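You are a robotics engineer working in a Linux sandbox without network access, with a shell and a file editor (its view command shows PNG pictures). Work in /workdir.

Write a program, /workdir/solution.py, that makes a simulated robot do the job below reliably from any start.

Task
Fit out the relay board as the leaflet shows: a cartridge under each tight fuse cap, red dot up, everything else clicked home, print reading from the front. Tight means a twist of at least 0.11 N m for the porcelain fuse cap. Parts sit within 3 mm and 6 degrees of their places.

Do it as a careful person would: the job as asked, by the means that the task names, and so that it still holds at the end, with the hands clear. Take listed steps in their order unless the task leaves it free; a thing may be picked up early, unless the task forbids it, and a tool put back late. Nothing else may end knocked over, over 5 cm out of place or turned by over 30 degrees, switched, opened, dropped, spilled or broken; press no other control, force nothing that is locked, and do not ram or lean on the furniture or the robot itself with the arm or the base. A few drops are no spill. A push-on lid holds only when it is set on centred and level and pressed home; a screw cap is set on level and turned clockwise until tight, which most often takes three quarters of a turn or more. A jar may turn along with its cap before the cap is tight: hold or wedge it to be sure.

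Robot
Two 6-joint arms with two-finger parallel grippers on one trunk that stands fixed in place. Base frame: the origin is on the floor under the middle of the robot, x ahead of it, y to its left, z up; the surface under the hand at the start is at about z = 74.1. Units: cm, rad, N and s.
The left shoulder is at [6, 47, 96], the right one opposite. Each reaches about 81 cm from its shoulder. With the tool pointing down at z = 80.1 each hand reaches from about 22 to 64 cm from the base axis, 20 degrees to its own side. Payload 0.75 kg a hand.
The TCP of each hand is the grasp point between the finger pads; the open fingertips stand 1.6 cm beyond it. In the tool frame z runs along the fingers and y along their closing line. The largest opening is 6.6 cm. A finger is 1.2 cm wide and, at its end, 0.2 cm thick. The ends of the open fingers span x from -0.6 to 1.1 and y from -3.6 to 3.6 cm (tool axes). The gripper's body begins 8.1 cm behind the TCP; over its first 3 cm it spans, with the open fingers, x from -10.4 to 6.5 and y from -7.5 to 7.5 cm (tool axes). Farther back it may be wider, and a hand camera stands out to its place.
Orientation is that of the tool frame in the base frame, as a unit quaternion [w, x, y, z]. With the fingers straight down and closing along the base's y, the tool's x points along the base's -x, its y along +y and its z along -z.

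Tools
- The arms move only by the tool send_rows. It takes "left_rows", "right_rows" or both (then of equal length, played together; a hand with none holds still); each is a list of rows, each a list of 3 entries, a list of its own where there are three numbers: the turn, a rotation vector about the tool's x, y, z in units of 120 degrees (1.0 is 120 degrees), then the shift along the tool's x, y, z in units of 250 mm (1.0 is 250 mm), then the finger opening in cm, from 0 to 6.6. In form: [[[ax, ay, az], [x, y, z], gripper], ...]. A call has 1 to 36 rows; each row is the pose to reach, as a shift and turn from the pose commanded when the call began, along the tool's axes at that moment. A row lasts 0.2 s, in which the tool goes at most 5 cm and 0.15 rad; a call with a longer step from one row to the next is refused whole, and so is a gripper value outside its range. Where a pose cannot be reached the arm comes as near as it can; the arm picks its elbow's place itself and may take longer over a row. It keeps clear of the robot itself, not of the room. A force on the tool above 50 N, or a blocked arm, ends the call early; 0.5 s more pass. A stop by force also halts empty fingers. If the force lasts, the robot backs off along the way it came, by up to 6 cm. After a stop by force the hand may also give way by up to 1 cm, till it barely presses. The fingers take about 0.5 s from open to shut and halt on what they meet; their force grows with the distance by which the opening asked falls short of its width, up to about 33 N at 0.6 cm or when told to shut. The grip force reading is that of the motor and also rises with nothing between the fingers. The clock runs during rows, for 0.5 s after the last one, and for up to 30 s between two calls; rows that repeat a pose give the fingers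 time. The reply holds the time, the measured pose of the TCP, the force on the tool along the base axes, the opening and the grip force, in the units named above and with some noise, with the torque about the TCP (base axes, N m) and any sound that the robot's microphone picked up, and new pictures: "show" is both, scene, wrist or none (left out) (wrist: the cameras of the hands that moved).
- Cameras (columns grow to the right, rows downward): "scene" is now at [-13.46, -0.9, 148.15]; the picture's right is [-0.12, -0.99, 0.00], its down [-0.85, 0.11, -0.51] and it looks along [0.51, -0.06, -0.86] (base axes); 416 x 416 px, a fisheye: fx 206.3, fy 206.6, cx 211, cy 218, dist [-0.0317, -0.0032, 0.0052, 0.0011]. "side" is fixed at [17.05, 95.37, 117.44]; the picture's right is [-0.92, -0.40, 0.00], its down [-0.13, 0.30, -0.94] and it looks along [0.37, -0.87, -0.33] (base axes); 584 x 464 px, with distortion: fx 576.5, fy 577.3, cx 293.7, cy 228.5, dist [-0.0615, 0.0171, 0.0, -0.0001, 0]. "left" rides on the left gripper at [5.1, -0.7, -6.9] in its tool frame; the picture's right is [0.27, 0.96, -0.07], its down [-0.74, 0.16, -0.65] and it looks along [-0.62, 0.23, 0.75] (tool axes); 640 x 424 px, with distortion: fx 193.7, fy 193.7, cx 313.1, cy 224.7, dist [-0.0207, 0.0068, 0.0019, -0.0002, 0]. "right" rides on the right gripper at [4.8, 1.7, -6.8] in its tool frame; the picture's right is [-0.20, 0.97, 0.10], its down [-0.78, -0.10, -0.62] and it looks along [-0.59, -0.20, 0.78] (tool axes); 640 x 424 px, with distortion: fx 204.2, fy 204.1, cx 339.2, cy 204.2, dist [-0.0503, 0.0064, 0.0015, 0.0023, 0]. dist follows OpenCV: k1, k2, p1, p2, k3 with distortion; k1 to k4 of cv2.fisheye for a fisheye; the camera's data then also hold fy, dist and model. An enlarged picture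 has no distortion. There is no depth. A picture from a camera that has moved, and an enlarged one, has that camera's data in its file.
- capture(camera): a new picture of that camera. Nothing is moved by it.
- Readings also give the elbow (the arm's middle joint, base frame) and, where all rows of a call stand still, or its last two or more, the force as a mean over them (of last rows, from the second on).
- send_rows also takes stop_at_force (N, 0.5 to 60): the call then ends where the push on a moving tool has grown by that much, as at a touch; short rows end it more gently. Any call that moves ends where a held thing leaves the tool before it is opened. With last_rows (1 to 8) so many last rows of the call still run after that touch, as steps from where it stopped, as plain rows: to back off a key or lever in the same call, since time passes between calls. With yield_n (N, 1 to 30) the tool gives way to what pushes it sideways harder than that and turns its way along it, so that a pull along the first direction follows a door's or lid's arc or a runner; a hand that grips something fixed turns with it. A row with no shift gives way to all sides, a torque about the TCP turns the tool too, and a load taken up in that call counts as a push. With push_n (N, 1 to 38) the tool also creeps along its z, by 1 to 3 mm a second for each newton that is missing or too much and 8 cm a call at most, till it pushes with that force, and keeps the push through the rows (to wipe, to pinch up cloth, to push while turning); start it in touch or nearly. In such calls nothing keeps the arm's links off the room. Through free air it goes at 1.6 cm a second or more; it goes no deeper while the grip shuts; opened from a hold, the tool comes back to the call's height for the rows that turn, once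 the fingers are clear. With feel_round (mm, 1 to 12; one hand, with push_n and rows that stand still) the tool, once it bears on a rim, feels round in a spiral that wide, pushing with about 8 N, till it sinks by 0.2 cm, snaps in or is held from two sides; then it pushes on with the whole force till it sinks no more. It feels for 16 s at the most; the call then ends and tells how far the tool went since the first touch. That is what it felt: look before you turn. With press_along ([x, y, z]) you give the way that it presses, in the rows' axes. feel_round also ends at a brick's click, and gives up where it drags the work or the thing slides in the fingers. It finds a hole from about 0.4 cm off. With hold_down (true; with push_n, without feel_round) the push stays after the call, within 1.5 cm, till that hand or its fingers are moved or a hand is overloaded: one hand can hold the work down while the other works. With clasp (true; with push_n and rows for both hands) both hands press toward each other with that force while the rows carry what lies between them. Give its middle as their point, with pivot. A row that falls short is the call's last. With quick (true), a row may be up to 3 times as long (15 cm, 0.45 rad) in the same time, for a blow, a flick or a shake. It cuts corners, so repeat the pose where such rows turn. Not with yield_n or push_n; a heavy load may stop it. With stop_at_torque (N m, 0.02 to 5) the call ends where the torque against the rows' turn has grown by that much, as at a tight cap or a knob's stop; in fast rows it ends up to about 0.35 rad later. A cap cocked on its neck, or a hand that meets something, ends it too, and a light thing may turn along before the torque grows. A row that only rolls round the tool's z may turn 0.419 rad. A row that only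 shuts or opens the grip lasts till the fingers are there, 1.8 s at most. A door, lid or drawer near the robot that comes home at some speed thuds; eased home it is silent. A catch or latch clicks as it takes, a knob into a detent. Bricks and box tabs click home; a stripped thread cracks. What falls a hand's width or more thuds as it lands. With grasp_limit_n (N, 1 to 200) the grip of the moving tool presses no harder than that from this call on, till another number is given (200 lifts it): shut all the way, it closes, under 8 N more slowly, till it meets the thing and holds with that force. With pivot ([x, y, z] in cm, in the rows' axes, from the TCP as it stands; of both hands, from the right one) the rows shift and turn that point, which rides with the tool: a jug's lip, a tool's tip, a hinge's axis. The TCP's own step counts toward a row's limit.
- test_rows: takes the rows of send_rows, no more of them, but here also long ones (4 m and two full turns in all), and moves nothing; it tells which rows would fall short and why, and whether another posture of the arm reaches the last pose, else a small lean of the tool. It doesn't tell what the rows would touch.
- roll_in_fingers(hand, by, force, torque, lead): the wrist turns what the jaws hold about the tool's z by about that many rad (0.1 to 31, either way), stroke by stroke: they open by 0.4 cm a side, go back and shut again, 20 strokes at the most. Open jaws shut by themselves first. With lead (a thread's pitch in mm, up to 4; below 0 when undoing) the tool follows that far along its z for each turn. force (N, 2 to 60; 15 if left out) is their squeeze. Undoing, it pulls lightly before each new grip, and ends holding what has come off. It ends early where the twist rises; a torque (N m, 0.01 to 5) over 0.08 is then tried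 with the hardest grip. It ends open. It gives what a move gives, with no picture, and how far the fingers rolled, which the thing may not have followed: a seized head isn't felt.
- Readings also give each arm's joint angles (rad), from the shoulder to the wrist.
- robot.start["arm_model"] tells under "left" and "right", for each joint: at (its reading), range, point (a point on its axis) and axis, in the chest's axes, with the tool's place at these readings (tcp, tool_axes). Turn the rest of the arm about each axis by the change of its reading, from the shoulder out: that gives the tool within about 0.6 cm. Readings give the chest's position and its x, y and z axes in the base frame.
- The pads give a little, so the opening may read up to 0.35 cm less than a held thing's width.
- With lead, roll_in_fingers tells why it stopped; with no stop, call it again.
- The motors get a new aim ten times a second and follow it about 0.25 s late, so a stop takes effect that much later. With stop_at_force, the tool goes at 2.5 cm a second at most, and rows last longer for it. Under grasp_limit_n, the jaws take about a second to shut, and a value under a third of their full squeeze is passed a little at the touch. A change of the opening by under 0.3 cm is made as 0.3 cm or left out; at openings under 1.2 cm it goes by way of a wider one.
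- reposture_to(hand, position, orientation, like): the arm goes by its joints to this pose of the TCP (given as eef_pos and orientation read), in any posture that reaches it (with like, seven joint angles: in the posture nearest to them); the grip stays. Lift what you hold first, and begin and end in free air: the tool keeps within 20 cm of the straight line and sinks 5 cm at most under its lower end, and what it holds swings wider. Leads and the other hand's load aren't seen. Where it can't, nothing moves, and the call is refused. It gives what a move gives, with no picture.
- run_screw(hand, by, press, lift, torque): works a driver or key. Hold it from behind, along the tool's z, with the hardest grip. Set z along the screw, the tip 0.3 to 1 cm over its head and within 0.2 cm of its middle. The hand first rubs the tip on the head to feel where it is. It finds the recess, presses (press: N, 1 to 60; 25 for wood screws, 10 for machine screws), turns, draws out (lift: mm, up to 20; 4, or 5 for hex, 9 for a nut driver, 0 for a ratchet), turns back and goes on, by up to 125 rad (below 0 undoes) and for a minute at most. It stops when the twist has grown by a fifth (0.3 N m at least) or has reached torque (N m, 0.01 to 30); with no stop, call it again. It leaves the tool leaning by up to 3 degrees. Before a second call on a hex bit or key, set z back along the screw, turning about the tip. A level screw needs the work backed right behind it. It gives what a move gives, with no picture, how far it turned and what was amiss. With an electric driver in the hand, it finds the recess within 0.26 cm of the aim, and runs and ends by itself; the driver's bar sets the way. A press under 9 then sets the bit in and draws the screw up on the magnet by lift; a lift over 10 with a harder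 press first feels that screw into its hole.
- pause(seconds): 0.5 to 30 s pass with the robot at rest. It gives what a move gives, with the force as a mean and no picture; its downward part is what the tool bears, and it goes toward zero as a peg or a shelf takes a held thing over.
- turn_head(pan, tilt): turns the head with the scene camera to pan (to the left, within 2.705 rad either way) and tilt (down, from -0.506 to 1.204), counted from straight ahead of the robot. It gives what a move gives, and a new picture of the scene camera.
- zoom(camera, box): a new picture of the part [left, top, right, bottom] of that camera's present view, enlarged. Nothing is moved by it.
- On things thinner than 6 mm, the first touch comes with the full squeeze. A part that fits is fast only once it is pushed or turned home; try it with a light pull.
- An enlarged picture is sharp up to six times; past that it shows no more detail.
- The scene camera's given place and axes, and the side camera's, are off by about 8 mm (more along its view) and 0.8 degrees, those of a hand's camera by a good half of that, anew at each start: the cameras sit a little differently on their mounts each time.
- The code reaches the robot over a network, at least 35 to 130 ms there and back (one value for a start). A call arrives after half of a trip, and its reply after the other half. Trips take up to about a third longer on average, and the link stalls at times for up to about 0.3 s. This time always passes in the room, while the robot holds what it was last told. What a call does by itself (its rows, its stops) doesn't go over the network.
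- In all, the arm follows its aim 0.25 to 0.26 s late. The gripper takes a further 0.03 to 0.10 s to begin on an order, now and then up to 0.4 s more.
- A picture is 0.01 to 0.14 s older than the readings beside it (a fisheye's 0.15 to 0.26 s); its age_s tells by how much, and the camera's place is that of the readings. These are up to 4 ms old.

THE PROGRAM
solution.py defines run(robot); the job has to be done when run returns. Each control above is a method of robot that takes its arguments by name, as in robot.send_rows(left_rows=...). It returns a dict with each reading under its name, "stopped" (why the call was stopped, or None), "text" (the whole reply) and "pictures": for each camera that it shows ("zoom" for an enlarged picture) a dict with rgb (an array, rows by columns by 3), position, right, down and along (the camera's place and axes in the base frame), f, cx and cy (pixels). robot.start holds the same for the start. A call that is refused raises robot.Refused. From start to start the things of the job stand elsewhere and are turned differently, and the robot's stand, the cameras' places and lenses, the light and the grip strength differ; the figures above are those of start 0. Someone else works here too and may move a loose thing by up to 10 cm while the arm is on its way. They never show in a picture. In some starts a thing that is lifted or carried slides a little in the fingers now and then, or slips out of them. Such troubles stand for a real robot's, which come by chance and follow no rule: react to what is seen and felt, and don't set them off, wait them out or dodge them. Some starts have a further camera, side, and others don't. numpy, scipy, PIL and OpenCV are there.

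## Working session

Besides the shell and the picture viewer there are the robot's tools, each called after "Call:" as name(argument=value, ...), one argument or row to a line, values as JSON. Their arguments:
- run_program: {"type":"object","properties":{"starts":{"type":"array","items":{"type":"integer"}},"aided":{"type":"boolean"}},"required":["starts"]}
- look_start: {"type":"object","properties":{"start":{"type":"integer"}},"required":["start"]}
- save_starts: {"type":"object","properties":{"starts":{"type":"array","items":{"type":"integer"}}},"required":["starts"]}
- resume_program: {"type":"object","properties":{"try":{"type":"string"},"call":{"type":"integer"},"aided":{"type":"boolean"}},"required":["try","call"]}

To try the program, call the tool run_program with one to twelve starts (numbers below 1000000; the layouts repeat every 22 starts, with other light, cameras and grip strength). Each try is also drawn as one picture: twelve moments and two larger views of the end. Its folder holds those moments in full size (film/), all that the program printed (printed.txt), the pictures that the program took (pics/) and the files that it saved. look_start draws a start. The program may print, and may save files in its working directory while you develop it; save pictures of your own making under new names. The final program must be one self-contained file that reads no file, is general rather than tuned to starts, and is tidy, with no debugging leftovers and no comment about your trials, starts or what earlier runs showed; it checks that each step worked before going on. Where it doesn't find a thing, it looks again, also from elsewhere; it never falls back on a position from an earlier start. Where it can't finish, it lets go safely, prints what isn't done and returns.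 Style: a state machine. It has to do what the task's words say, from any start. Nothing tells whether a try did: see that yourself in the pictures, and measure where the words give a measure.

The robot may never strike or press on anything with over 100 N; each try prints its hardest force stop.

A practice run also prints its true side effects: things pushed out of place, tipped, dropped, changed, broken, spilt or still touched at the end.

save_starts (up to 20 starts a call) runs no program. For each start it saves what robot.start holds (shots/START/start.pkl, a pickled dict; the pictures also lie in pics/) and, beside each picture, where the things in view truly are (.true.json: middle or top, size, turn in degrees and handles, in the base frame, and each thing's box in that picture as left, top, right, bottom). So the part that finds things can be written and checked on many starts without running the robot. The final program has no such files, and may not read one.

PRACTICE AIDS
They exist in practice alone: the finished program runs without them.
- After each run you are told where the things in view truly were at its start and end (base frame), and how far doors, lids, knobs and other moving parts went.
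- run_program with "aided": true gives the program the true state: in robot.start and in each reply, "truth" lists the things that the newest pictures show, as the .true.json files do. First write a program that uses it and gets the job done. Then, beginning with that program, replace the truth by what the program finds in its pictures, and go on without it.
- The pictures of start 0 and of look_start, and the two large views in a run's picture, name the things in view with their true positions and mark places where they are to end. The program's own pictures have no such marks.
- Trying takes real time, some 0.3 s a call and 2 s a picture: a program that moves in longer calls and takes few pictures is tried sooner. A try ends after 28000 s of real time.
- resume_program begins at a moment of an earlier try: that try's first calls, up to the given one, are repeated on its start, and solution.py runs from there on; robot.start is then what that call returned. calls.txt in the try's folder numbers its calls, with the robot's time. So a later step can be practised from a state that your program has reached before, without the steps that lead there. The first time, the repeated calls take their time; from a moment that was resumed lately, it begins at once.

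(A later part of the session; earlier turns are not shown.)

Call:
run_program(
  starts=[0],
)

```text
start 0: the program ran to its end; ended at 66 s after 75 calls; force stops 0; side effects: none; picture: runs/007_start0/film.png
truly, at the start (base frame, cm): fuse cartridge middle [49.7, 31.5, 76.6], turned -73.0 degrees; fuse cartridge middle [53.9, 37.4, 76.6], turned -49.0 degrees; fuse cartridge middle [61.7, 40.8, 76.6], turned -74.0 degrees; porcelain fuse cap middle [63.2, 28.1, 76.1], turned -111.0 degrees; porcelain fuse cap middle [62.6, 36.0, 76.1], turned -44.0 degrees; porcelain fuse cap middle [71.0, 44.4, 76.1], turned 8.0 degrees; blue plug-in relay middle [34.2, 33.4, 76.1], turned 161.0 degrees; orange plug-in relay middle [34.6, 24.7, 76.1], turned 131.0 degrees; orange plug-in relay middle [48.6, 26.8, 76.1], turned -108.0 degrees; blue plug-in relay middle [35.0, 40.8, 76.1], turned 3.0 degrees; plug-in timer middle [37.0, -12.6, 77.4], turned -120.0 degrees; plug-in timer middle [42.8, -22.4, 77.4], turned -146.0 degrees; auxiliary contact block middle [46.6, -14.9, 75.9], turned -91.0 degrees; green terminal block middle [39.7, 36.3, 75.6], turned 134.0 degrees; orange terminal block middle [42.5, 25.3, 75.6], turned 172.0 degrees; duct cover middle [57.5, -16.5, 74.7], turned -71.0 degrees
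truly, at the end (base frame, cm): fuse cartridge middle [49.7, 31.5, 76.6], turned -73.0 degrees; fuse cartridge middle [53.9, 37.4, 76.6], turned -49.0 degrees; fuse cartridge middle [61.7, 40.8, 76.6], turned -74.0 degrees; porcelain fuse cap middle [63.2, 28.1, 76.1], turned -111.0 degrees; porcelain fuse cap middle [62.6, 36.0, 76.1], turned -44.0 degrees; porcelain fuse cap middle [71.0, 44.4, 76.1], turned 8.0 degrees; blue plug-in relay middle [34.2, 33.4, 76.1], turned 161.0 degrees; orange plug-in relay middle [34.6, 24.7, 76.1], turned 131.0 degrees; orange plug-in relay middle [48.6, 26.8, 76.1], turned -108.0 degrees; blue plug-in relay middle [35.0, 40.8, 76.1], turned 3.0 degrees; plug-in timer middle [37.0, -12.6, 77.4], turned -120.0 degrees; plug-in timer middle [42.8, -22.4, 77.4], turned -146.0 degrees; auxiliary contact block middle [46.6, -14.9, 75.9], turned -91.0 degrees; green terminal block middle [39.7, 36.3, 75.6], turned 134.0 degrees; orange terminal block middle [42.5, 25.3, 75.6], turned 172.0 degrees; duct cover middle [57.5, -16.5, 74.7], turned -71.0 degrees
```

```bash
cd /workdir; P=runs/007_start0/pics; python3 tmp/mont.py tmp/m.png 3 1.0 $(ls $P/*zoom.png | head -12); ls $P/*.png | xargs -n1 basename | sed 's/.png//;s/_zoom//' | tr '\n' ' '
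```

```text
000_left 000_right 000_scene 000_side 001 002 003 004 005 006 007 008 009 011 014 016 018_left 020 021_left 022 023_left 024 025_left 027 029_right 030 031_right 033 034_right 035 036_right 037 041_left 042 043 044 045_left 046 047 048 049_left 051 052 053 054_left 055 056 057 058_left 059 060 061 067_right 068 069 070 071_right 073 074 075 076_right 077 078 079 080 081_right 083 084 085 
```

View /workdir/tmp/m.png

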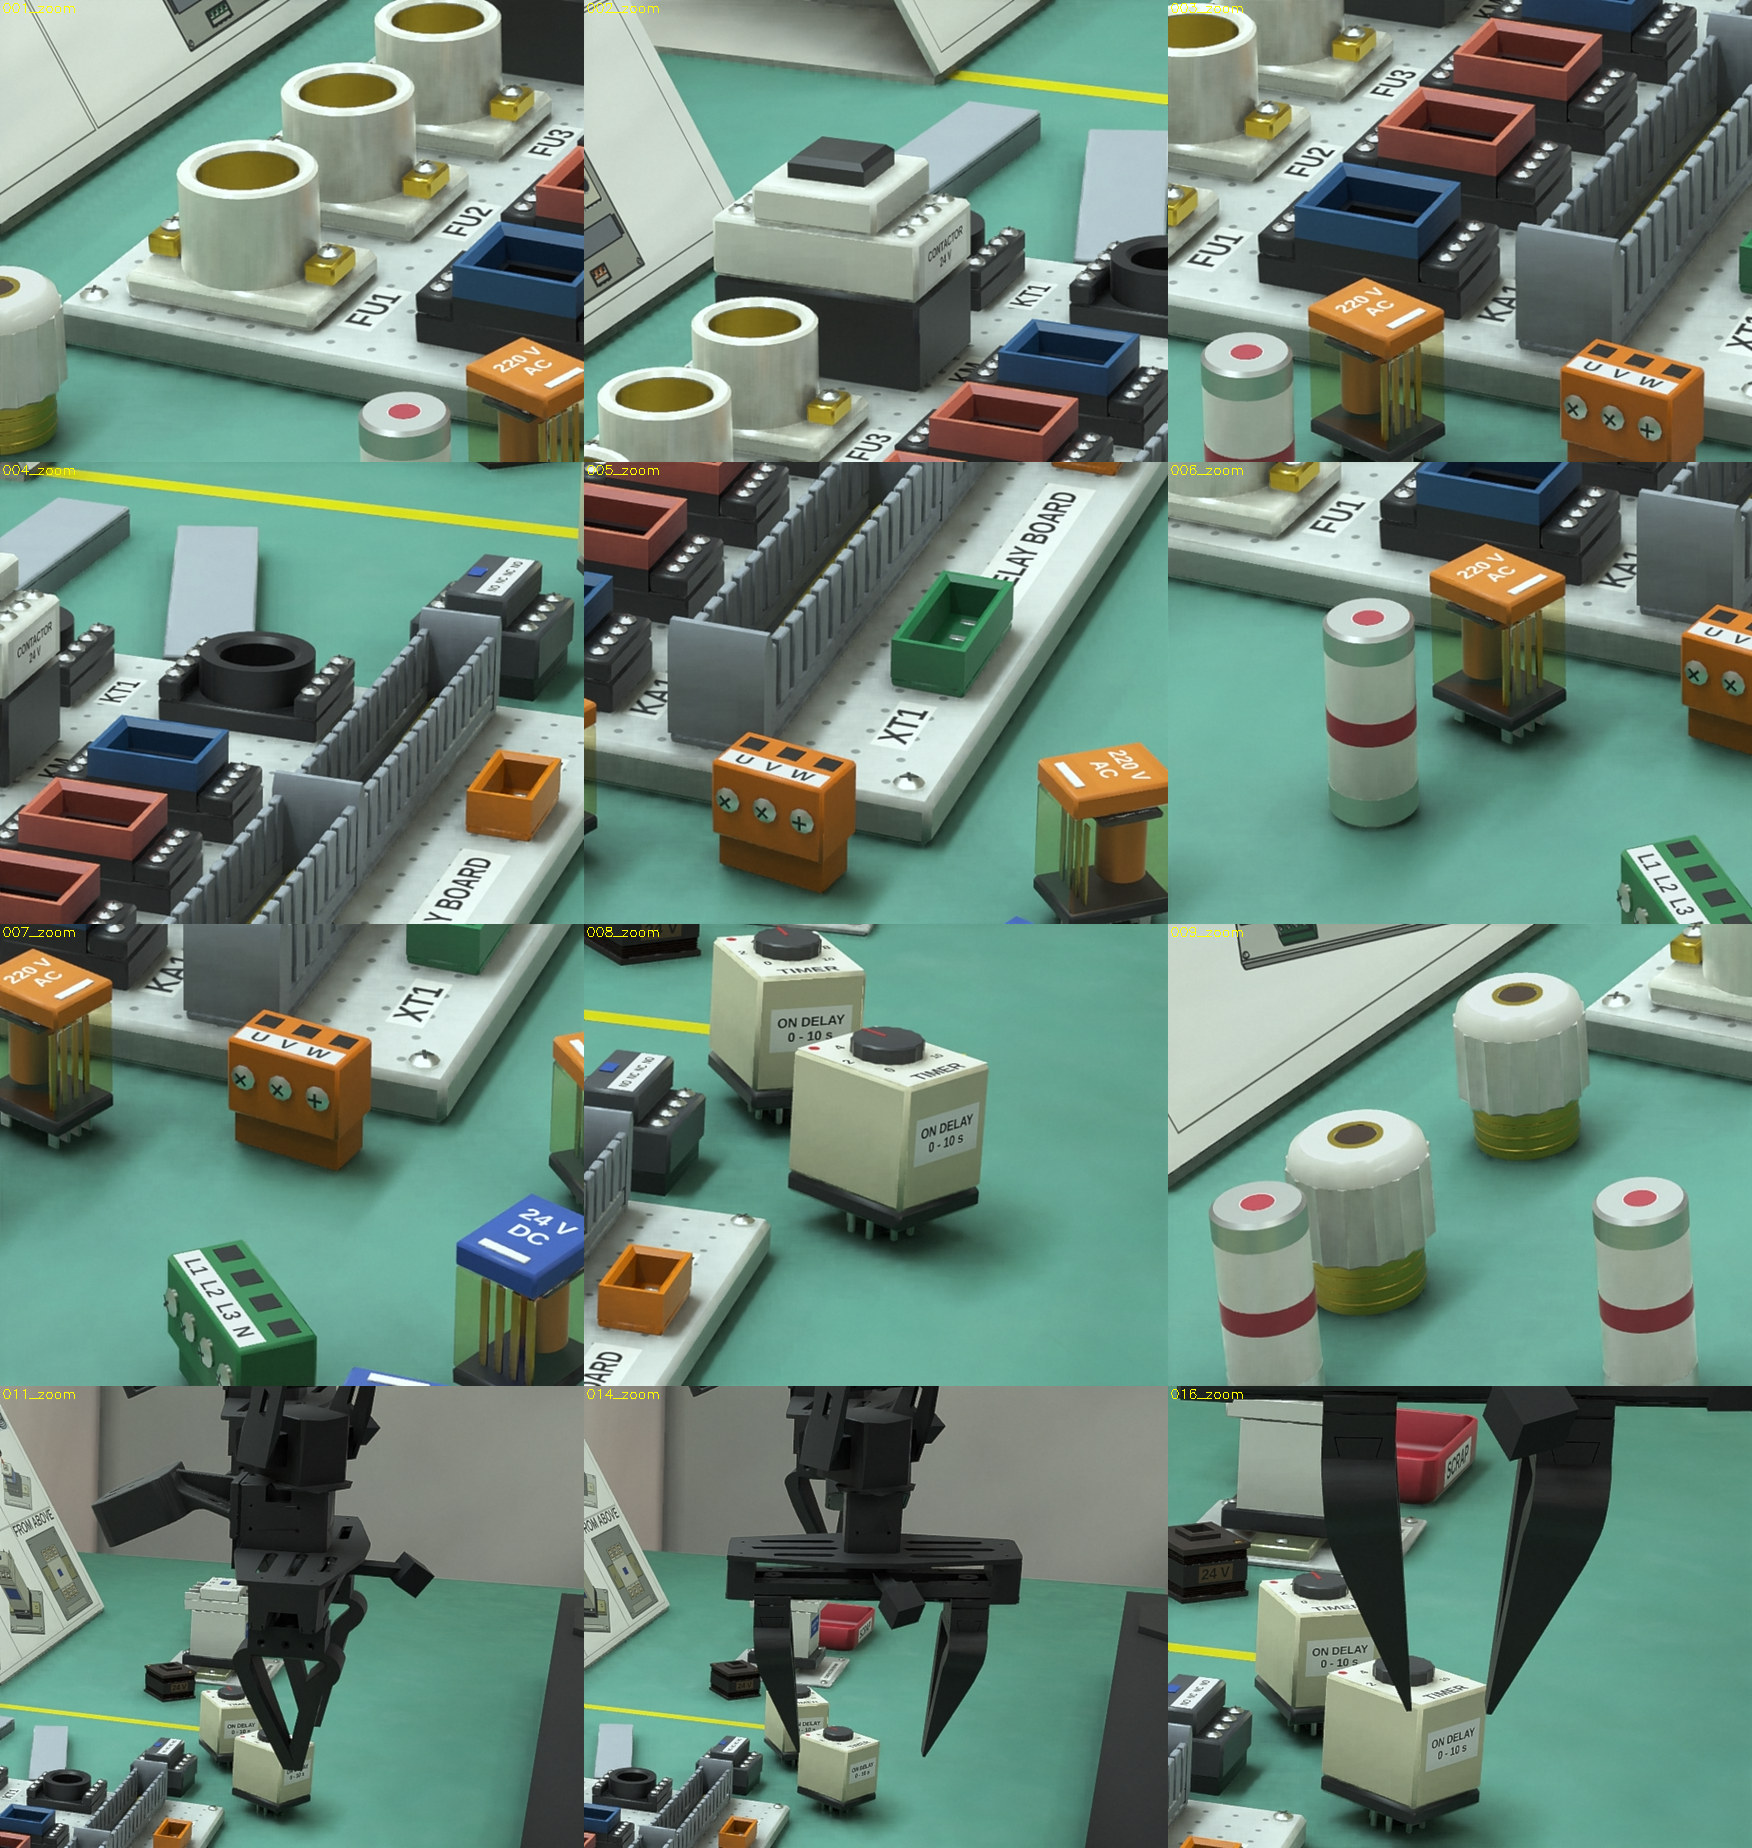

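```bash
cd /workdir; cat > src/c_models.py <<'E'


# --------------------------------------------------------------------------- the kit, at its nominal size
# Every thing has x to the right, y away from the reader and z up.

MAT = (105, 175, 150)
WHITE, PORCELAIN, PLATE, CREAM = (240, 240, 235), (235, 235, 222), (200, 205, 202), (225, 222, 195)
BLACK, SLATE, GREY, STEEL = (58, 60, 60), (88, 92, 98), (165, 175, 188), (200, 205, 205)
BLUE, NAVY, RED, BRASS = (62, 92, 190), (55, 100, 165), (200, 65, 75), (200, 170, 50)
ORANGE, RUST, GREEN, AMBER = (235, 140, 55), (215, 115, 75), (55, 140, 80), (150, 190, 90)

PLATE_HEIGHT = _(1.0)
FUSE_SEATS = [(_(-12.7) + _(6.2) * i, _(8.0)) for i in range(3)]
RELAY_SEATS = [(_(-12.8) + _(5.5) * i, _(-0.5)) for i in range(4)]
TIMER_SEATS = [(_(12.8), y) for y in (_(8.0), _(-0.6))]
CONTACTOR_SEAT = (_(6.3), _(8.0))
TERMINAL_SEATS = [(x, _(-10.5)) for x in (_(-7.5), _(7.5))]
DUCT_Y, DUCT_LENGTH = _(-6.5), _(14.7)


def add_screws(shape, at, pitch, y, z, radius):
    for i, side in itertools.product(range(4), (-1, 1)):
        shape.loft([disc(radius, z, 8)], STEEL, (at[0] + (i - 1.5) * pitch, at[1] + side * y))


def add_frame(shape, at, width, depth, low, high, rim, wall, floor, colour):
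    """A socket's rectangular collar with its lead-in."""
    inner = width - 2 * wall, depth - 2 * wall
    shape.loft([rect(width, depth, low), rect(width, depth, high), rect(width - 2 * rim, depth - 2 * rim, high),
                rect(*inner, high - 0.2), rect(*inner, max(low, floor + 0.01)), rect(*inner, floor)],
               [colour] * 4 + [BLACK if floor < low else colour] * 2, at)


def board_shape():
    shape = Shape()
    shape.box(_(32.0), _(25.0), -PLATE_HEIGHT, 0, PLATE, bevel=0.12)
    for x, y in itertools.product((-1, 1), repeat=2):
        shape.loft([disc(0.3, 0.03, 8)], (140, 140, 135), (x * _(15.2), y * _(11.7)))
    for x, y in FUSE_SEATS:
        neck, bore, top = _(1.85), _(1.4), _(3.5)
        shape.box(_(4.0), _(5.6), 0, _(0.7), (215, 215, 200), (x, y), 0.15)
        shape.loft([disc(neck, 0.6), disc(neck, top - 0.12), disc(neck - 0.12, top), disc(bore, top),
                    disc(bore, _(2.4)), disc(bore - 0.2, 1.0)],
                   [PORCELAIN, WHITE, WHITE, BRASS, PLATE, PLATE], (x, y))
        for side in (-1, 1):
            shape.box(_(1.1), _(0.8), 0.6, _(1.2), BRASS, (x, y + side * _(2.3)))
    shape.box(_(4.5), _(7.0), 0, _(3.6), BLACK, CONTACTOR_SEAT)
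    shape.box(_(4.5), _(7.0), _(3.6), _(5.8), PORCELAIN, CONTACTOR_SEAT, 0.15)
    shape.box(_(4.3), _(4.2), 5.5, _(7.0), PORCELAIN, CONTACTOR_SEAT, 0.15)
    shape.box(_(2.4), _(2.6), _(7.0), _(7.8), BLACK, CONTACTOR_SEAT, _(0.2))
    for (x, y), colour in zip(RELAY_SEATS, (NAVY, RUST, RUST, NAVY)):
        deck, strip = _(1.3), _(1.8)
        shape.box(_(2.9), _(6.0), 0, deck, BLACK, (x, y))
        for side in (-1, 1):
            shape.box(_(2.8), _(0.9), deck, strip, BLACK, (x, y + side * _(2.4)))
        add_screws(shape, (x, y), _(0.65), _(2.4), strip + _(0.05), _(0.2))
        add_frame(shape, (x, y), _(2.9), _(3.5), deck, _(2.4), _(0.2), _(0.35), deck + 0.02, colour)
        shape.loft([rect(2.2, 2.8, deck + 0.05)], BLACK, (x, y))
    for x, y in TIMER_SEATS:
        deck, strip, ring, bore, top = _(1.2), _(1.7), _(1.85), _(1.25), _(2.3)
        shape.box(_(4.2), _(5.8), 0, deck, BLACK, (x, y))
        for side in (-1, 1):
            shape.box(_(4.1), _(0.9), deck, strip, BLACK, (x, y + side * _(2.4)))
        add_screws(shape, (x, y), _(1.0), _(2.4), strip + _(0.05), _(0.25))
        shape.loft([disc(ring, deck), disc(ring, top), disc(bore, top), disc(bore - 0.15, deck + 0.02)],
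                   [BLACK, (78, 80, 80), (45, 45, 45), (40, 40, 40)], (x, y))
    for i in (-1, 0, 1):
        shape.box(_(0.3), _(3.0), 0, _(3.3), GREY, (i * DUCT_LENGTH, DUCT_Y))
    shape.box(2 * DUCT_LENGTH, 2.2, 0, 0.6, (60, 60, 70), (0, DUCT_Y))
    for side in (-1, 1):
        y, wall, sill = DUCT_Y + side * _(1.15), _(0.2), _(1.0)
        shape.box(2 * DUCT_LENGTH, wall, 0, sill, GREY, (0, y))
        for i, half in itertools.product(range(12), (-1, 1)):
            shape.box(_(0.75), wall, sill, _(3.0), GREY, (half * (_(0.75) + i * _(1.2)), y))
    for seat, width, colour in zip(TERMINAL_SEATS, (_(4.4), _(3.4)), (GREEN, ORANGE)):
        add_frame(shape, seat, width, _(2.0), 0, _(1.3), _(0.15), _(0.28), 0.3, colour)
    return shape


def cartridge_shape():
    shape = Shape()
    radius, top = _(1.05), _(5.0)
    shape.loft([disc(radius, z) for z in (_(0.05), _(0.65), _(2.2), _(2.8), _(4.35), top - 0.1)]
               + [disc(radius - _(0.1), top), disc(_(0.35), top)],
               [(190, 235, 205), (285, 285, 270), (225, 70, 85), (285, 285, 270), (190, 235, 205), STEEL, WHITE, RED])
    return shape


def cap_shape():
    shape = Shape()
    thread, body, skirt, top = _(1.3), _(1.65), _(1.2), _(4.05)
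    shape.loft([disc(thread, _(0.05)), disc(thread, skirt), disc(body, skirt), disc(body, _(3.4)),
                disc(_(1.5), top - 0.25), disc(1.2, top), disc(_(0.6), top), disc(_(0.43), top)],
               [BRASS, WHITE, WHITE, WHITE, WHITE, WHITE, BRASS, (85, 70, 60)])
    return shape


def relay_shape(colour):
    shape = Shape()
    width, depth, base, lid, top = _(2.1), _(2.7), _(0.95), _(3.7), _(4.1)
    shape.box(_(2.1), _(2.7), _(0.6), base, BLACK)
    shape.box(width, depth, lid, top, colour, bevel=0.06)
    shape.loft([rect(width, depth, base), rect(width, depth, lid)], AMBER)
    shape.loft([rect(_(1.3), _(0.3), top + 0.01)], WHITE, (0, _(-0.9)))
    return shape


def timer_shape():
    shape = Shape()
    depth, base, top, dial = _(5.0), _(1.4), _(6.1), _(1.2)
    shape.box(1.6, 1.6, 0, 1.0, (50, 75, 65))
    shape.box(_(4.0), _(5.0), _(1.0), base, BLACK)
    shape.box(_(4.0), depth, base, top, CREAM, bevel=0.08)
    shape.loft([disc(dial, top), disc(dial, _(6.7))], SLATE, (0, _(0.6)))
    shape.loft([disc(_(0.2), top + 0.01, 8)], RED, (_(-1.5), _(2.0)))
    shape.loft([rect(2.3, 0.55, top + 0.01)], (195, 192, 172), (0, -1.8))
    return shape


def contact_block_shape():
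    shape = Shape()
    deck, top = _(2.4), _(3.6)
    shape.box(_(4.4), _(4.6), _(0.0), deck, SLATE, bevel=0.08)
    shape.box(_(4.3), _(2.2), deck, top, SLATE, bevel=0.08)
    add_screws(shape, (0, 0), _(1.05), _(1.7), deck + _(0.05), _(0.33))
    shape.loft([rect(_(3.9), _(0.9), top + 0.01)], WHITE, (0, _(-0.4)))
    shape.loft([rect(_(0.8), _(0.55), top + _(0.03))], (100, 135, 220), (0, _(0.6)))
    return shape


def terminal_shape(poles, colour):
    shape = Shape()
    length, waist, top = poles * _(1.0), _(1.0), _(3.0)
    shape.box(length - _(0.2), _(1.4), _(0.0), waist, colour)
    shape.box(length + _(0.1), _(1.6), waist, top, colour, bevel=0.06)
    shape.loft([rect(length - _(0.1), _(0.65), top + 0.01)], WHITE, (0, _(-0.4)))
    for i in range(poles):
        x = (i - (poles - 1) / 2) * _(1.0)
        shape.loft([rect(_(0.5), _(0.5), top + 0.01)], BLACK, (x, _(0.35)))
        shape.loft([disc(_(0.3), 0, 8)], STEEL, pose((x, _(-0.88), _(2.1)), (np.pi / 2, 0, 0)))
    return shape


def cover_shape():
    shape = Shape()
    shape.box(_(14.3), _(3.1), _(0.0), _(1.2), GREY)
    return shape
E
cat > dev/lib.py <<'E'
"""dev loader: builds the sources with tunable numbers"""
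import re,glob,sys,types,numpy as np,json,cv2,pickle,time,os
PAT=re.compile(r'(?<![\w])_\((-?[\d.]+)\)')
def source(upto='z'):
    return ''.join(open(f).read() for f in sorted(glob.glob('/workdir/src/*.py')) if os.path.basename(f)[0]<=upto)
def plain(src): return PAT.sub(r'\1',src)
def module(upto='z'):
    m=types.ModuleType('S');sys.modules['S']=m;src=plain(source(upto));open('/workdir/tmp/_S.py','w').write(src)
    exec(compile(src,'/workdir/tmp/_S.py','exec'),m.__dict__);return m
class Tun:
    def __init__(s,S):
        s.S=S;s.text=open('/workdir/src/c_models.py').read()
        ms=list(PAT.finditer(s.text));s.v=np.array([float(m.group(1)) for m in ms])
        s.line=[s.text[:m.start()].count('\n')+1 for m in ms]
        k=iter(range(9999));s.code=compile(PAT.sub(lambda m:'_V[%d]'%next(k),s.text),'models','exec')
    def make(s,expr,v=None,scale=1.):
        g=dict(s.S.__dict__);g['_V']=s.v if v is None else v;exec(s.code,g);return eval(expr,g).finish(scale)
    def jac(s,expr):
        p0=s.make(expr).points;J={}
        for i in range(len(s.v)):
            v=s.v.copy();v[i]+=1e-3
            g=dict(s.S.__dict__);g['_V']=v;exec(s.code,g);d=(np.array(eval(expr,g).points)-p0)/1e-3
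            if abs(d).max()>1e-6:J[i]=d
        return J
    def save(s):
        k=iter(range(9999));open('/workdir/src/c_models.py','w').write(PAT.sub(lambda m:'_(%s)'%(round(float(s.v[next(k)]),3)+0.0),s.text))
def load(f):
    c=json.load(open(f[:-4]+'.json'))
    c={k:(np.array(v) if isinstance(v,list) else v) for k,v in c.items()}
    c['rgb']=cv2.imread(f)[...,::-1].copy();c['file']=f
    return c
def groups(run,S):
    """views grouped by camera pose"""
    G=[]
    for f in sorted(glob.glob(f'/workdir/runs/{run}/pics/*.png'),key=lambda f:int(os.path.basename(f).split('_')[0])):
        c=load(f)
        if c.get('model')=='fisheye': continue
        v=S.View.of(c);v.name=run[:3]+'/'+os.path.basename(f)[:-4]
        for g in G[::-1][:1]+[g for g in G if 'side' in g[0].name]:
            if 'zoom' in f and np.linalg.norm(g[0].given[:3,3]-v.given[:3,3])<0.3: g.append(v);break
        else: G.append([v])
    return G
def overlay(S,view,things,k=1,others=()):
    im=cv2.resize(view.rgb.clip(0,255).astype(np.uint8),None,fx=k,fy=k,interpolation=cv2.INTER_CUBIC)
    for shape,T in things:
        o=S.Outline(view,shape,T,others,step=3./min(k,1.5));m=o.search(T,3).misses(T)
        for p,e in zip(view.project(S.apply(T,o.points)),m):
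            cv2.circle(im,tuple((((p+.5)*k-.5)*16).astype(int).tolist()),10,(0,255,0) if abs(e)<1 else (255,0,0),-1,cv2.LINE_AA,4)
    cv2.putText(im,getattr(view,'name',''),(2,12),0,0.45,(255,255,0),1)
    return im
def mont(ims,cols,out='/workdir/tmp/m.png'):
    h=max(i.shape[0] for i in ims);w=max(i.shape[1] for i in ims)
    M=np.zeros((h*((len(ims)+cols-1)//cols),w*cols,3),np.uint8)
    for k,i in enumerate(ims): M[k//cols*h:k//cols*h+i.shape[0],k%cols*w:k%cols*w+i.shape[1]]=np.clip(i,0,255)
    cv2.imwrite(out,M[...,::-1])
np.set_printoptions(precision=2,suppress=True,linewidth=170)
E
cat > tmp/b1.py <<'E'
import sys;sys.path.insert(0,'dev')
from lib import *
S=module('d');from S import *
board=board_shape().finish();print(len(board.faces))
B=pose((51.85,6.87,75.1),(0,0,-89.2*DEG))
G=groups('006_start0',S)+groups('007_start0',S)
out=[];ims=[]
for g in G:
    if len(g)<2: continue
    T0=inv(g[0].given)@B
    if (Drawing(g[1],[(board,T0)]).owner==0).mean()<0.25 or g[0].given[0,3]<26 and 'side' not in g[0].name: continue
    t=time.time()
    D=spread(1.0,4,inv(T0));T=T0
    T=match_patches(g[0].reduced(2),board,T,T0,D,(),14,20)
    T=match_patches(g[0].reduced(2),board,T,T0,D,(),10,6)
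    t1=time.time()
    T,sc=fit_edges(g[:1],board,T,T0,D,reaches=(6,));t2=time.time()
    T,sc2=fit_edges(g,board,T,T0,D,reaches=(14,))
    print(g[0].name,'%.2f %.2f  %.2f %.2f'%(sc,sc2,t1-t,t2-t1),to_vector(T0@inv(T))*[1,1,1,57,57,57])
    out.append(([v.name for v in g],T));ims.append(overlay(S,g[1],[(board,T)]))
pickle.dump(out,open('tmp/bposes.pkl','wb'))
mont(ims[::3][:6],3)
E
python3 tmp/b1.py
```

```text
1149
006/002_left 0.36 0.23  0.23 0.04 [-0.1  -0.01 -0.68  1.67 -0.75 -2.69]
006/007_left 0.33 0.22  0.21 0.04 [-0.35 -0.13 -0.6   1.94 -0.58 -2.23]
006/013_left 0.40 0.27  0.13 0.02 [-0.06  1.11 -0.77  2.49 -0.1  -3.58]
006/022_left 0.39 0.29  0.26 0.04 [-0.34 -0.26  0.19 -3.81  0.51 -2.48]
006/026_left 0.37 0.28  0.21 0.04 [-0.14  0.82  0.38 -1.43  3.13  0.76]
006/031_left 0.32 0.23  0.18 0.04 [ 0.55  0.66 -0.02 -0.78  2.85 -0.52]
006/078_right 0.22 0.16  0.14 0.03 [-0.84  0.6   0.95 -0.96 -1.29 -2.32]
006/100_right 0.47 0.36  0.14 0.02 [-0.69 -1.07 -0.44 -2.75  4.99  4.  ]
006/105_right 0.34 0.23  0.19 0.04 [ 0.37 -0.42  0.3   0.37  3.14  2.4 ]
006/109_right 0.36 0.23  0.17 0.04 [ 1.14 -0.95  0.12  3.13 -2.79  0.32]
007/000_side 0.54 0.24  0.08 0.03 [0.31 1.88 2.4  0.62 0.45 0.68]
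007/041_left 0.33 0.22  0.22 0.04 [-0.48  0.43 -1.06  2.83  1.84 -2.52]
007/045_left 0.35 0.22  0.19 0.03 [-0.19  0.52 -0.83  1.15  1.08 -3.43]
007/049_left 0.32 0.23  0.15 0.03 [-0.88  0.5  -0.2  -0.68  2.25 -2.89]
007/054_left 0.38 0.26  0.21 0.04 [-0.16 -0.29 -0.14 -3.68  1.45 -1.72]
007/058_left 0.43 0.30  0.22 0.04 [-0.16  0.02  0.05 -2.74  1.87 -2.57]
007/067_right 0.34 0.21  0.18 0.03 [-0.99 -1.02  1.25 -2.68 -0.73 -0.19]
007/071_right 0.33 0.20  0.19 0.03 [ 0.14 -1.6  -0.17 -0.98 -0.58 -2.9 ]
007/076_right 0.31 0.19  0.20 0.04 [ 0.26 -0.17  0.19  4.01 -0.02  0.12]
007/081_right 0.29 0.20  0.20 0.04 [-0.63  0.61  0.79 -0.74 -1.95 -1.59]
```

View /workdir/tmp/m.png

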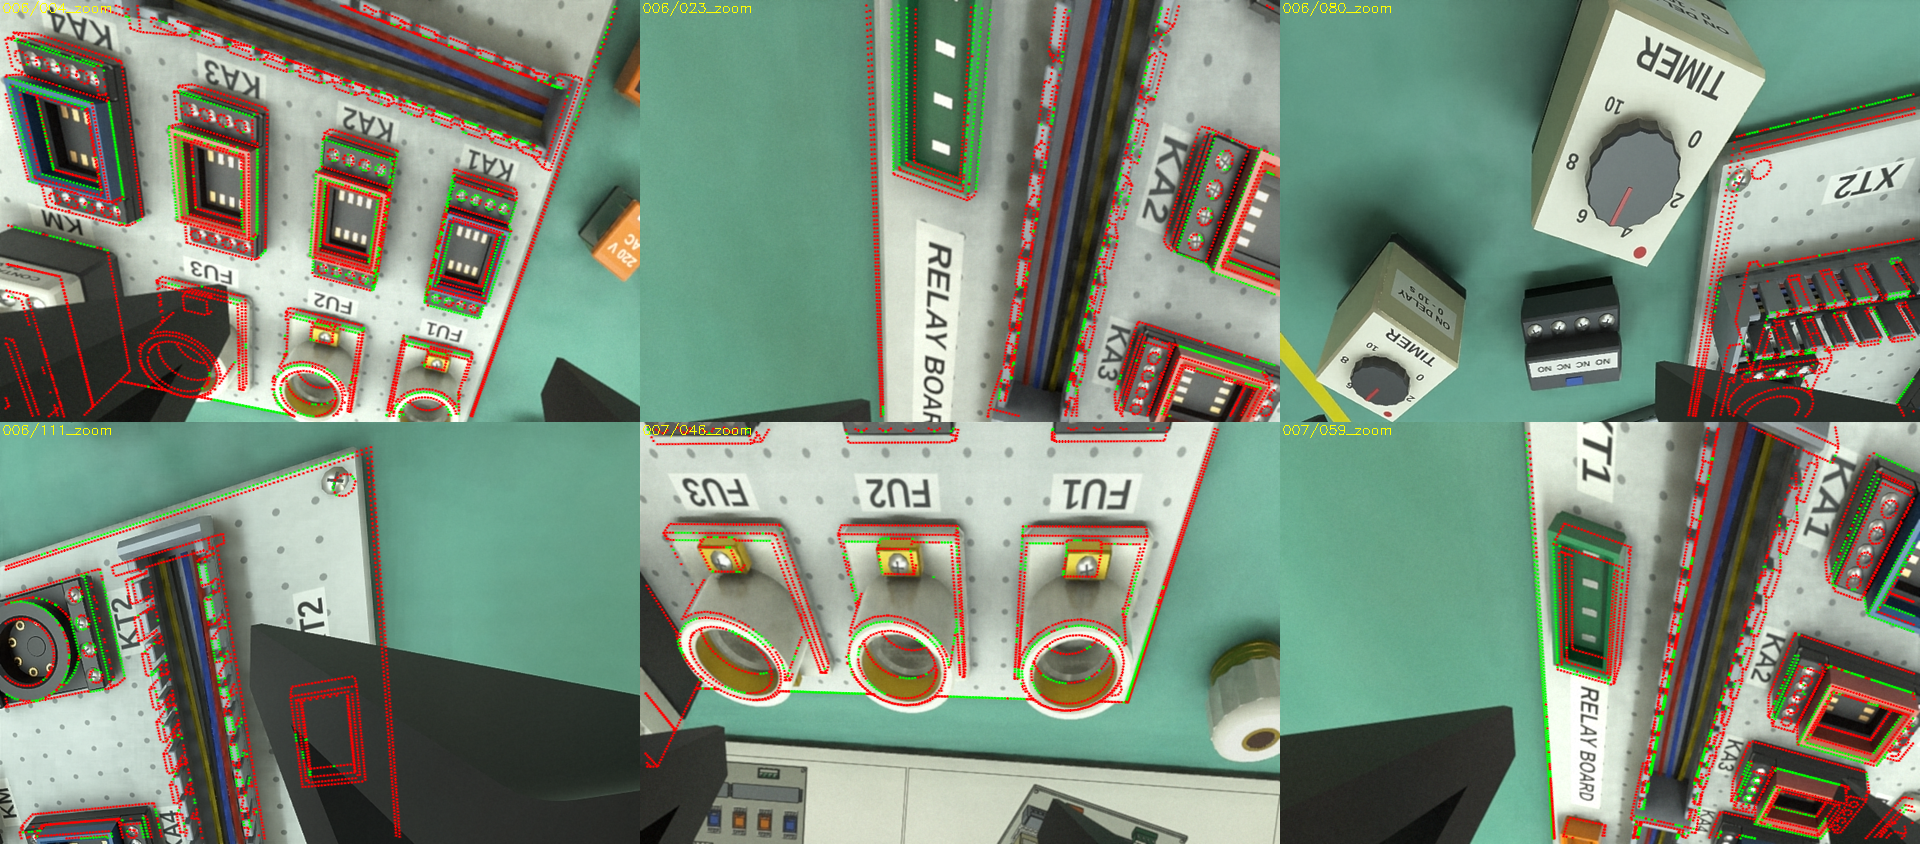

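```bash
cd /workdir; cat > dev/bundle.py <<'E'
import sys;sys.path.insert(0,'/workdir/dev')
from lib import *
S=module('d');from S import *
tun=Tun(S)
EX=dict(board='board_shape()',ca='cartridge_shape()',cap='cap_shape()',B='relay_shape(BLUE)',O='relay_shape(ORANGE)',T='timer_shape()',aux='contact_block_shape()',gT='terminal_shape(4,GREEN)',oT='terminal_shape(3,ORANGE)',duct='cover_shape()')
V={v.name:v for run in ('006_start0','007_start0') for g in groups(run,S) for v in g}
def rel(names,n): return inv(V[n].given)@V[names[-1]].given
def shapes(): return {k:tun.make(e) for k,e in EX.items()}
def objT(o): return np.eye(4) if o[0]=='board' else pose((o[1][0],o[1][1],-tun.v[0]),(0,0,o[1][2]))
def fingermask(v):
    if not hasattr(v,'fm'):
        d=(cv2.blur(v.rgb.max(2),(3,3))<62).astype(np.uint8)
        v.fm=cv2.dilate(cv2.morphologyEx(d,cv2.MORPH_OPEN,np.ones((41,41))),np.ones((21,21)))*('side' not in v.name)
    return v.fm
def bundle(cams,objs,sched,free,fixed=()):
    Js={k:tun.jac(EX[k]) for k in free};idx=sorted({i for J in Js.values() for i in J}-set(fixed));col={i:k for k,i in enumerate(idx)}
    n0=len(idx);n1=n0+3*len(objs);N=n1+6*len(cams)
    for reach,width in sched:
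        sh=shapes();H=np.zeros((N,N));b=np.zeros(N);st={}
        for ci,(names,T) in enumerate(cams):
            for n in names:
                v=V[n];Tv=rel(names,n)@T
                vis=[oi for oi,o in enumerate(objs) if (len(o)<3 or o[2](n)) and (o[0]=='board' or ((Tv@objT(o))[2,3]>3 and v.inside(v.project((Tv@objT(o))[:3,3]),-150)))]
                for oi in vis:
                    o=objs[oi];To=Tv@objT(o)
                    if o[0]!='board' and v.focal/To[2,3]<22: continue
                    oth=[(sh[objs[j][0]],Tv@objT(objs[j])) for j in vis if j!=oi and (objs[j][0]!='board' or v.focal>2500)]
                    ol=Outline(v,sh[o[0]],To,oth,step=5)
                    if len(ol.points)<10: continue
                    k=1 if v.focal>250 else 0.4
                    c=ol.search(To,max(2,int(reach*k)));m=c.misses(To);sl=c.slopes(To);wd=max(width*k,0.5)
                    px=v.project(apply(To,ol.points)).astype(int);ok=fingermask(v)[px[:,1],px[:,0]]==0
                    w=ok*(abs(m)<100)/(1+(m/wd)**2)**(1 if width>1 else 2)*(1 if o[0]=='board' else 2)
                    st.setdefault(o[0],[]).append(abs(m[ok])<1)
                    O=objT(o);pull=sl[:,:3]@O[:3,:3].T;Pb=apply(O,ol.points)
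                    cols=list(range(n1+6*ci,n1+6*ci+6));J=[pull,np.cross(Pb,pull)]
                    if o[0]!='board':
                        cols+=list(range(n0+3*oi,n0+3*oi+3));J+=[pull[:,:2],sl[:,5:]]
                        if 0 in col: cols.append(col[0]);J.append(-pull[:,2:])
                    e=sh[o[0]].edges[ol.edge]
                    for i,d in Js.get(o[0],{}).items():
                        if i in col: cols.append(col[i]);J.append(((d[e[:,0]]*(1-ol.share)+d[e[:,1]]*ol.share)*sl[:,:3]).sum(1)[:,None])
                    J=np.hstack(J);H[np.ix_(cols,cols)]+=(J.T*w)@J;b[cols]+=(J.T*w)@np.where(w>0,m,0)
        d=np.linalg.solve(H+np.diag(np.r_[np.full(n0,4000.),np.full(N-n0,100.)]),b)
        tun.v[idx]+=d[:n0]*1.2
        for oi,o in enumerate(objs):
            if o[0]!='board': o[1][:]+=d[n0+3*oi:n0+3*oi+3]*1.2
        for ci in range(len(cams)): cams[ci]=(cams[ci][0],cams[ci][1]@from_vector(d[n1+6*ci:n1+6*ci+6]*1.2))
        print(reach,'%.3f'%(abs(d[:n0]).max() if n0 else 0),{k:round(float(np.concatenate(x).mean()),2) for k,x in st.items()},flush=True)
def show(cams,objs,names,cols=3,k=1):
    sh=shapes();ims=[]
    for n in names:
        for ns,T in cams:
            if n in ns: ims.append(overlay(S,V[n],[(sh[o[0]],rel(ns,n)@T@objT(o)) for o in objs if len(o)<3 or o[2](n)],k))
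    mont(ims,cols)
E
cat > tmp/b2.py <<'E'
import sys;sys.path.insert(0,'dev')
from bundle import *
cams=pickle.load(open('tmp/bposes.pkl','rb'))
cams=[([n for n in ns if n not in('007/011_zoom','007/014_zoom','007/016_zoom')],T) for ns,T in cams if '078' not in ns[0]]
objs=[('board',None)]
fixed=[int(np.flatnonzero(tun.v==32.0)[0])]
bundle(cams,objs,[(16,8)]*3+[(12,4)]*4+[(8,2)]*4+[(5,1)]*3,['board'],fixed)
tun.save();pickle.dump(cams,open('tmp/bposes2.pkl','wb'))
show(cams,objs,['007/%03d_zoom'%i for i in (1,2,4,5)]+['006/004_zoom','006/106_zoom'])
E
cp src/c_models.py tmp/c_models0.py; time python3 tmp/b2.py; sed -n 10,75p src/c_models.py | grep '_(' | sed -E 's/_\((-?[0-9.]+)\)/\1/g'
```

```text
16 0.304 {'board': 0.24}
16 0.230 {'board': 0.28}
16 0.324 {'board': 0.34}
12 0.094 {'board': 0.37}
12 0.091 {'board': 0.4}
12 0.069 {'board': 0.42}
12 0.062 {'board': 0.42}
8 0.071 {'board': 0.43}
8 0.043 {'board': 0.46}
8 0.030 {'board': 0.47}
8 0.023 {'board': 0.48}
5 0.030 {'board': 0.49}
5 0.029 {'board': 0.51}
5 0.021 {'board': 0.51}
PLATE_HEIGHT = 1.224
FUSE_SEATS = [(-12.961 + 5.995 * i, 8.023) for i in range(3)]
RELAY_SEATS = [(-12.971 + 5.396 * i, -0.474) for i in range(4)]
TIMER_SEATS = [(12.506, y) for y in (8.013, -0.468)]
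CONTACTOR_SEAT = (5.513, 8.012)
TERMINAL_SEATS = [(x, -10.57) for x in (-7.981, 7.014)]
DUCT_Y, DUCT_LENGTH = -6.505, 14.999
    shape.box(32.0, 24.91, -PLATE_HEIGHT, 0, PLATE, bevel=0.12)
        shape.loft([disc(0.3, 0.03, 8)], (140, 140, 135), (x * 15.289, y * 11.78))
        neck, bore, top = 1.909, 1.371, 3.576
        shape.box(4.179, 6.029, 0, 0.55, (215, 215, 200), (x, y), 0.15)
                    disc(bore, 2.253), disc(bore - 0.2, 1.0)],
            shape.box(1.278, 0.786, 0.6, 1.375, BRASS, (x, y + side * 2.39))
    shape.box(4.359, 6.864, 0, 3.028, BLACK, CONTACTOR_SEAT)
    shape.box(4.518, 6.989, 3.135, 4.995, PORCELAIN, CONTACTOR_SEAT, 0.15)
    shape.box(4.798, 4.499, 5.5, 6.052, PORCELAIN, CONTACTOR_SEAT, 0.15)
    shape.box(2.379, 2.583, 6.191, 6.857, BLACK, CONTACTOR_SEAT, 0.161)
        deck, strip = 1.57, 1.547
        shape.box(2.827, 5.628, 0, deck, BLACK, (x, y))
            shape.box(2.781, 1.075, deck, strip, BLACK, (x, y + side * 2.274))
        add_screws(shape, (x, y), 0.703, 2.486, strip + 0.025, 0.131)
        add_frame(shape, (x, y), 2.903, 3.505, deck, 2.496, 0.386, 0.346, deck + 0.02, colour)
        deck, strip, ring, bore, top = 0.778, 1.509, 1.895, 1.408, 2.099
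        shape.box(4.156, 5.3, 0, deck, BLACK, (x, y))
            shape.box(4.16, 0.627, deck, strip, BLACK, (x, y + side * 2.318))
        add_screws(shape, (x, y), 0.992, 2.509, strip + 0.006, 0.14)
        shape.box(0.213, 2.595, 0, 3.422, GREY, (i * DUCT_LENGTH, DUCT_Y))
        y, wall, sill = DUCT_Y + side * 1.087, 0.1, 0.743
            shape.box(0.736, wall, sill, 2.657, GREY, (half * (0.817 + i * 1.173), y))
    for seat, width, colour in zip(TERMINAL_SEATS, (4.547, 3.524), (GREEN, ORANGE)):
real	0m50.242s
user	1m32.551s
sys	0m3.631s
```

View /workdir/tmp/m.png

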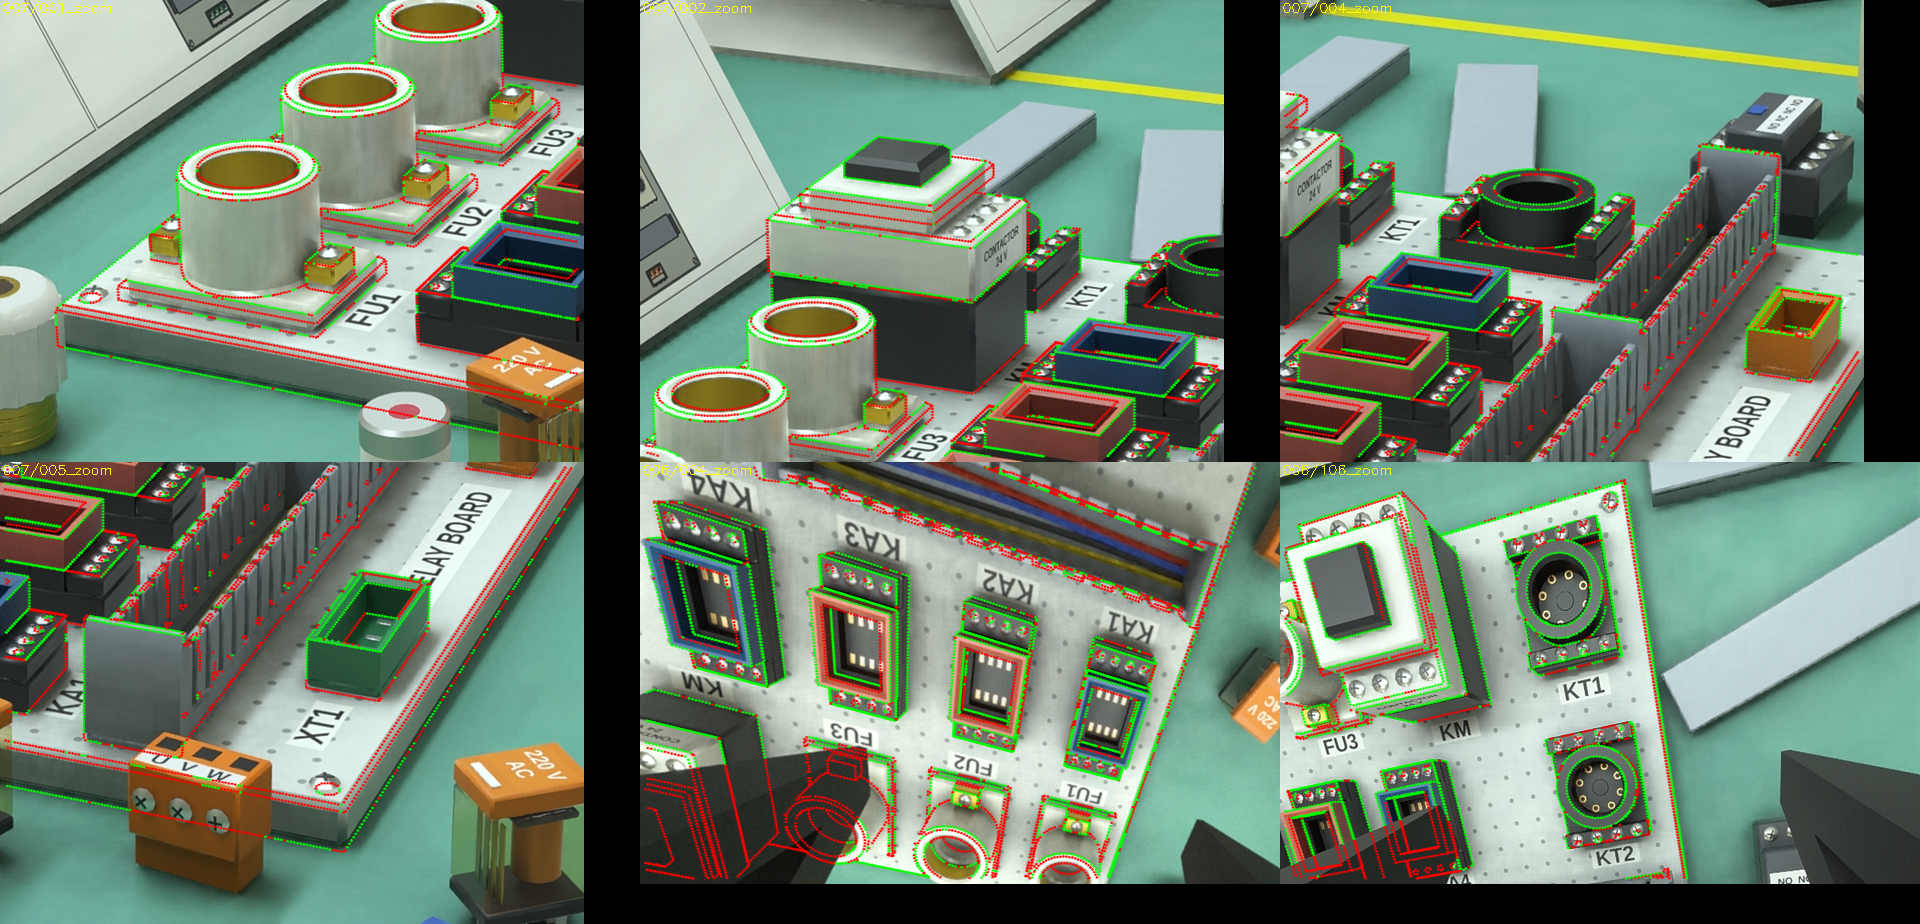

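```bash
cd /workdir; export OPENBLAS_NUM_THREADS=1; cat >> dev/bundle.py <<'E'
def flat(cams,n,T,w,h,res=0.0125):
    "rectified picture of the xy plane of T (board frame), with a cm grid"
    for ns,C in cams:
        if n in ns:
            X,Y=np.meshgrid(np.arange(-w/2,w/2,res),np.arange(h/2,-h/2,-res))
            im=sample(V[n].rgb,V[n].project(apply(rel(ns,n)@C@T,np.stack([X,Y,0*X],-1)))).clip(0,255).astype(np.uint8)
            for x in np.arange(-int(w/2),w/2,.5):
                for y in np.arange(-int(h/2),h/2,.5):
                    cv2.drawMarker(im,(round((x+w/2)/res),round((h/2-y)/res)),(255,0,255),cv2.MARKER_CROSS,13 if x==y==0 else 6 if x%1==0 and y%1==0 else 2)
            cv2.putText(im,n,(2,12),0,0.45,(255,255,0),1)
            return im
E
cat > tmp/b3.py <<'E'
import sys;sys.path.insert(0,'dev')
from bundle import *
cams=pickle.load(open('tmp/bposes2.pkl','rb'))
mont([flat(cams,'006/005_zoom',shift(-12,-6.5,3.0),8,5),flat(cams,'006/008_zoom',shift(0,-6.5,3.0),8,5),flat(cams,'007/085_zoom',pose((3,-7.75,2.0),(np.pi/2,0,0)),8,5),
flat(cams,'006/004_zoom',pose((-7.6,-.5,2.5),(0,0,np.pi/2)),8,5),flat(cams,'006/106_zoom',shift(5.5,8,6.2),8,5),flat(cams,'007/046_zoom',pose((-7,8,3.6),(0,0,np.pi/2)),8,5)],3)
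E
python3 tmp/b3.py; sed -n 70,80p src/c_models.py | grep add_frame
```

```text
        add_frame(shape, seat, width, _(1.998), 0, _(1.421), _(0.153), _(0.288), 0.3, colour)
```

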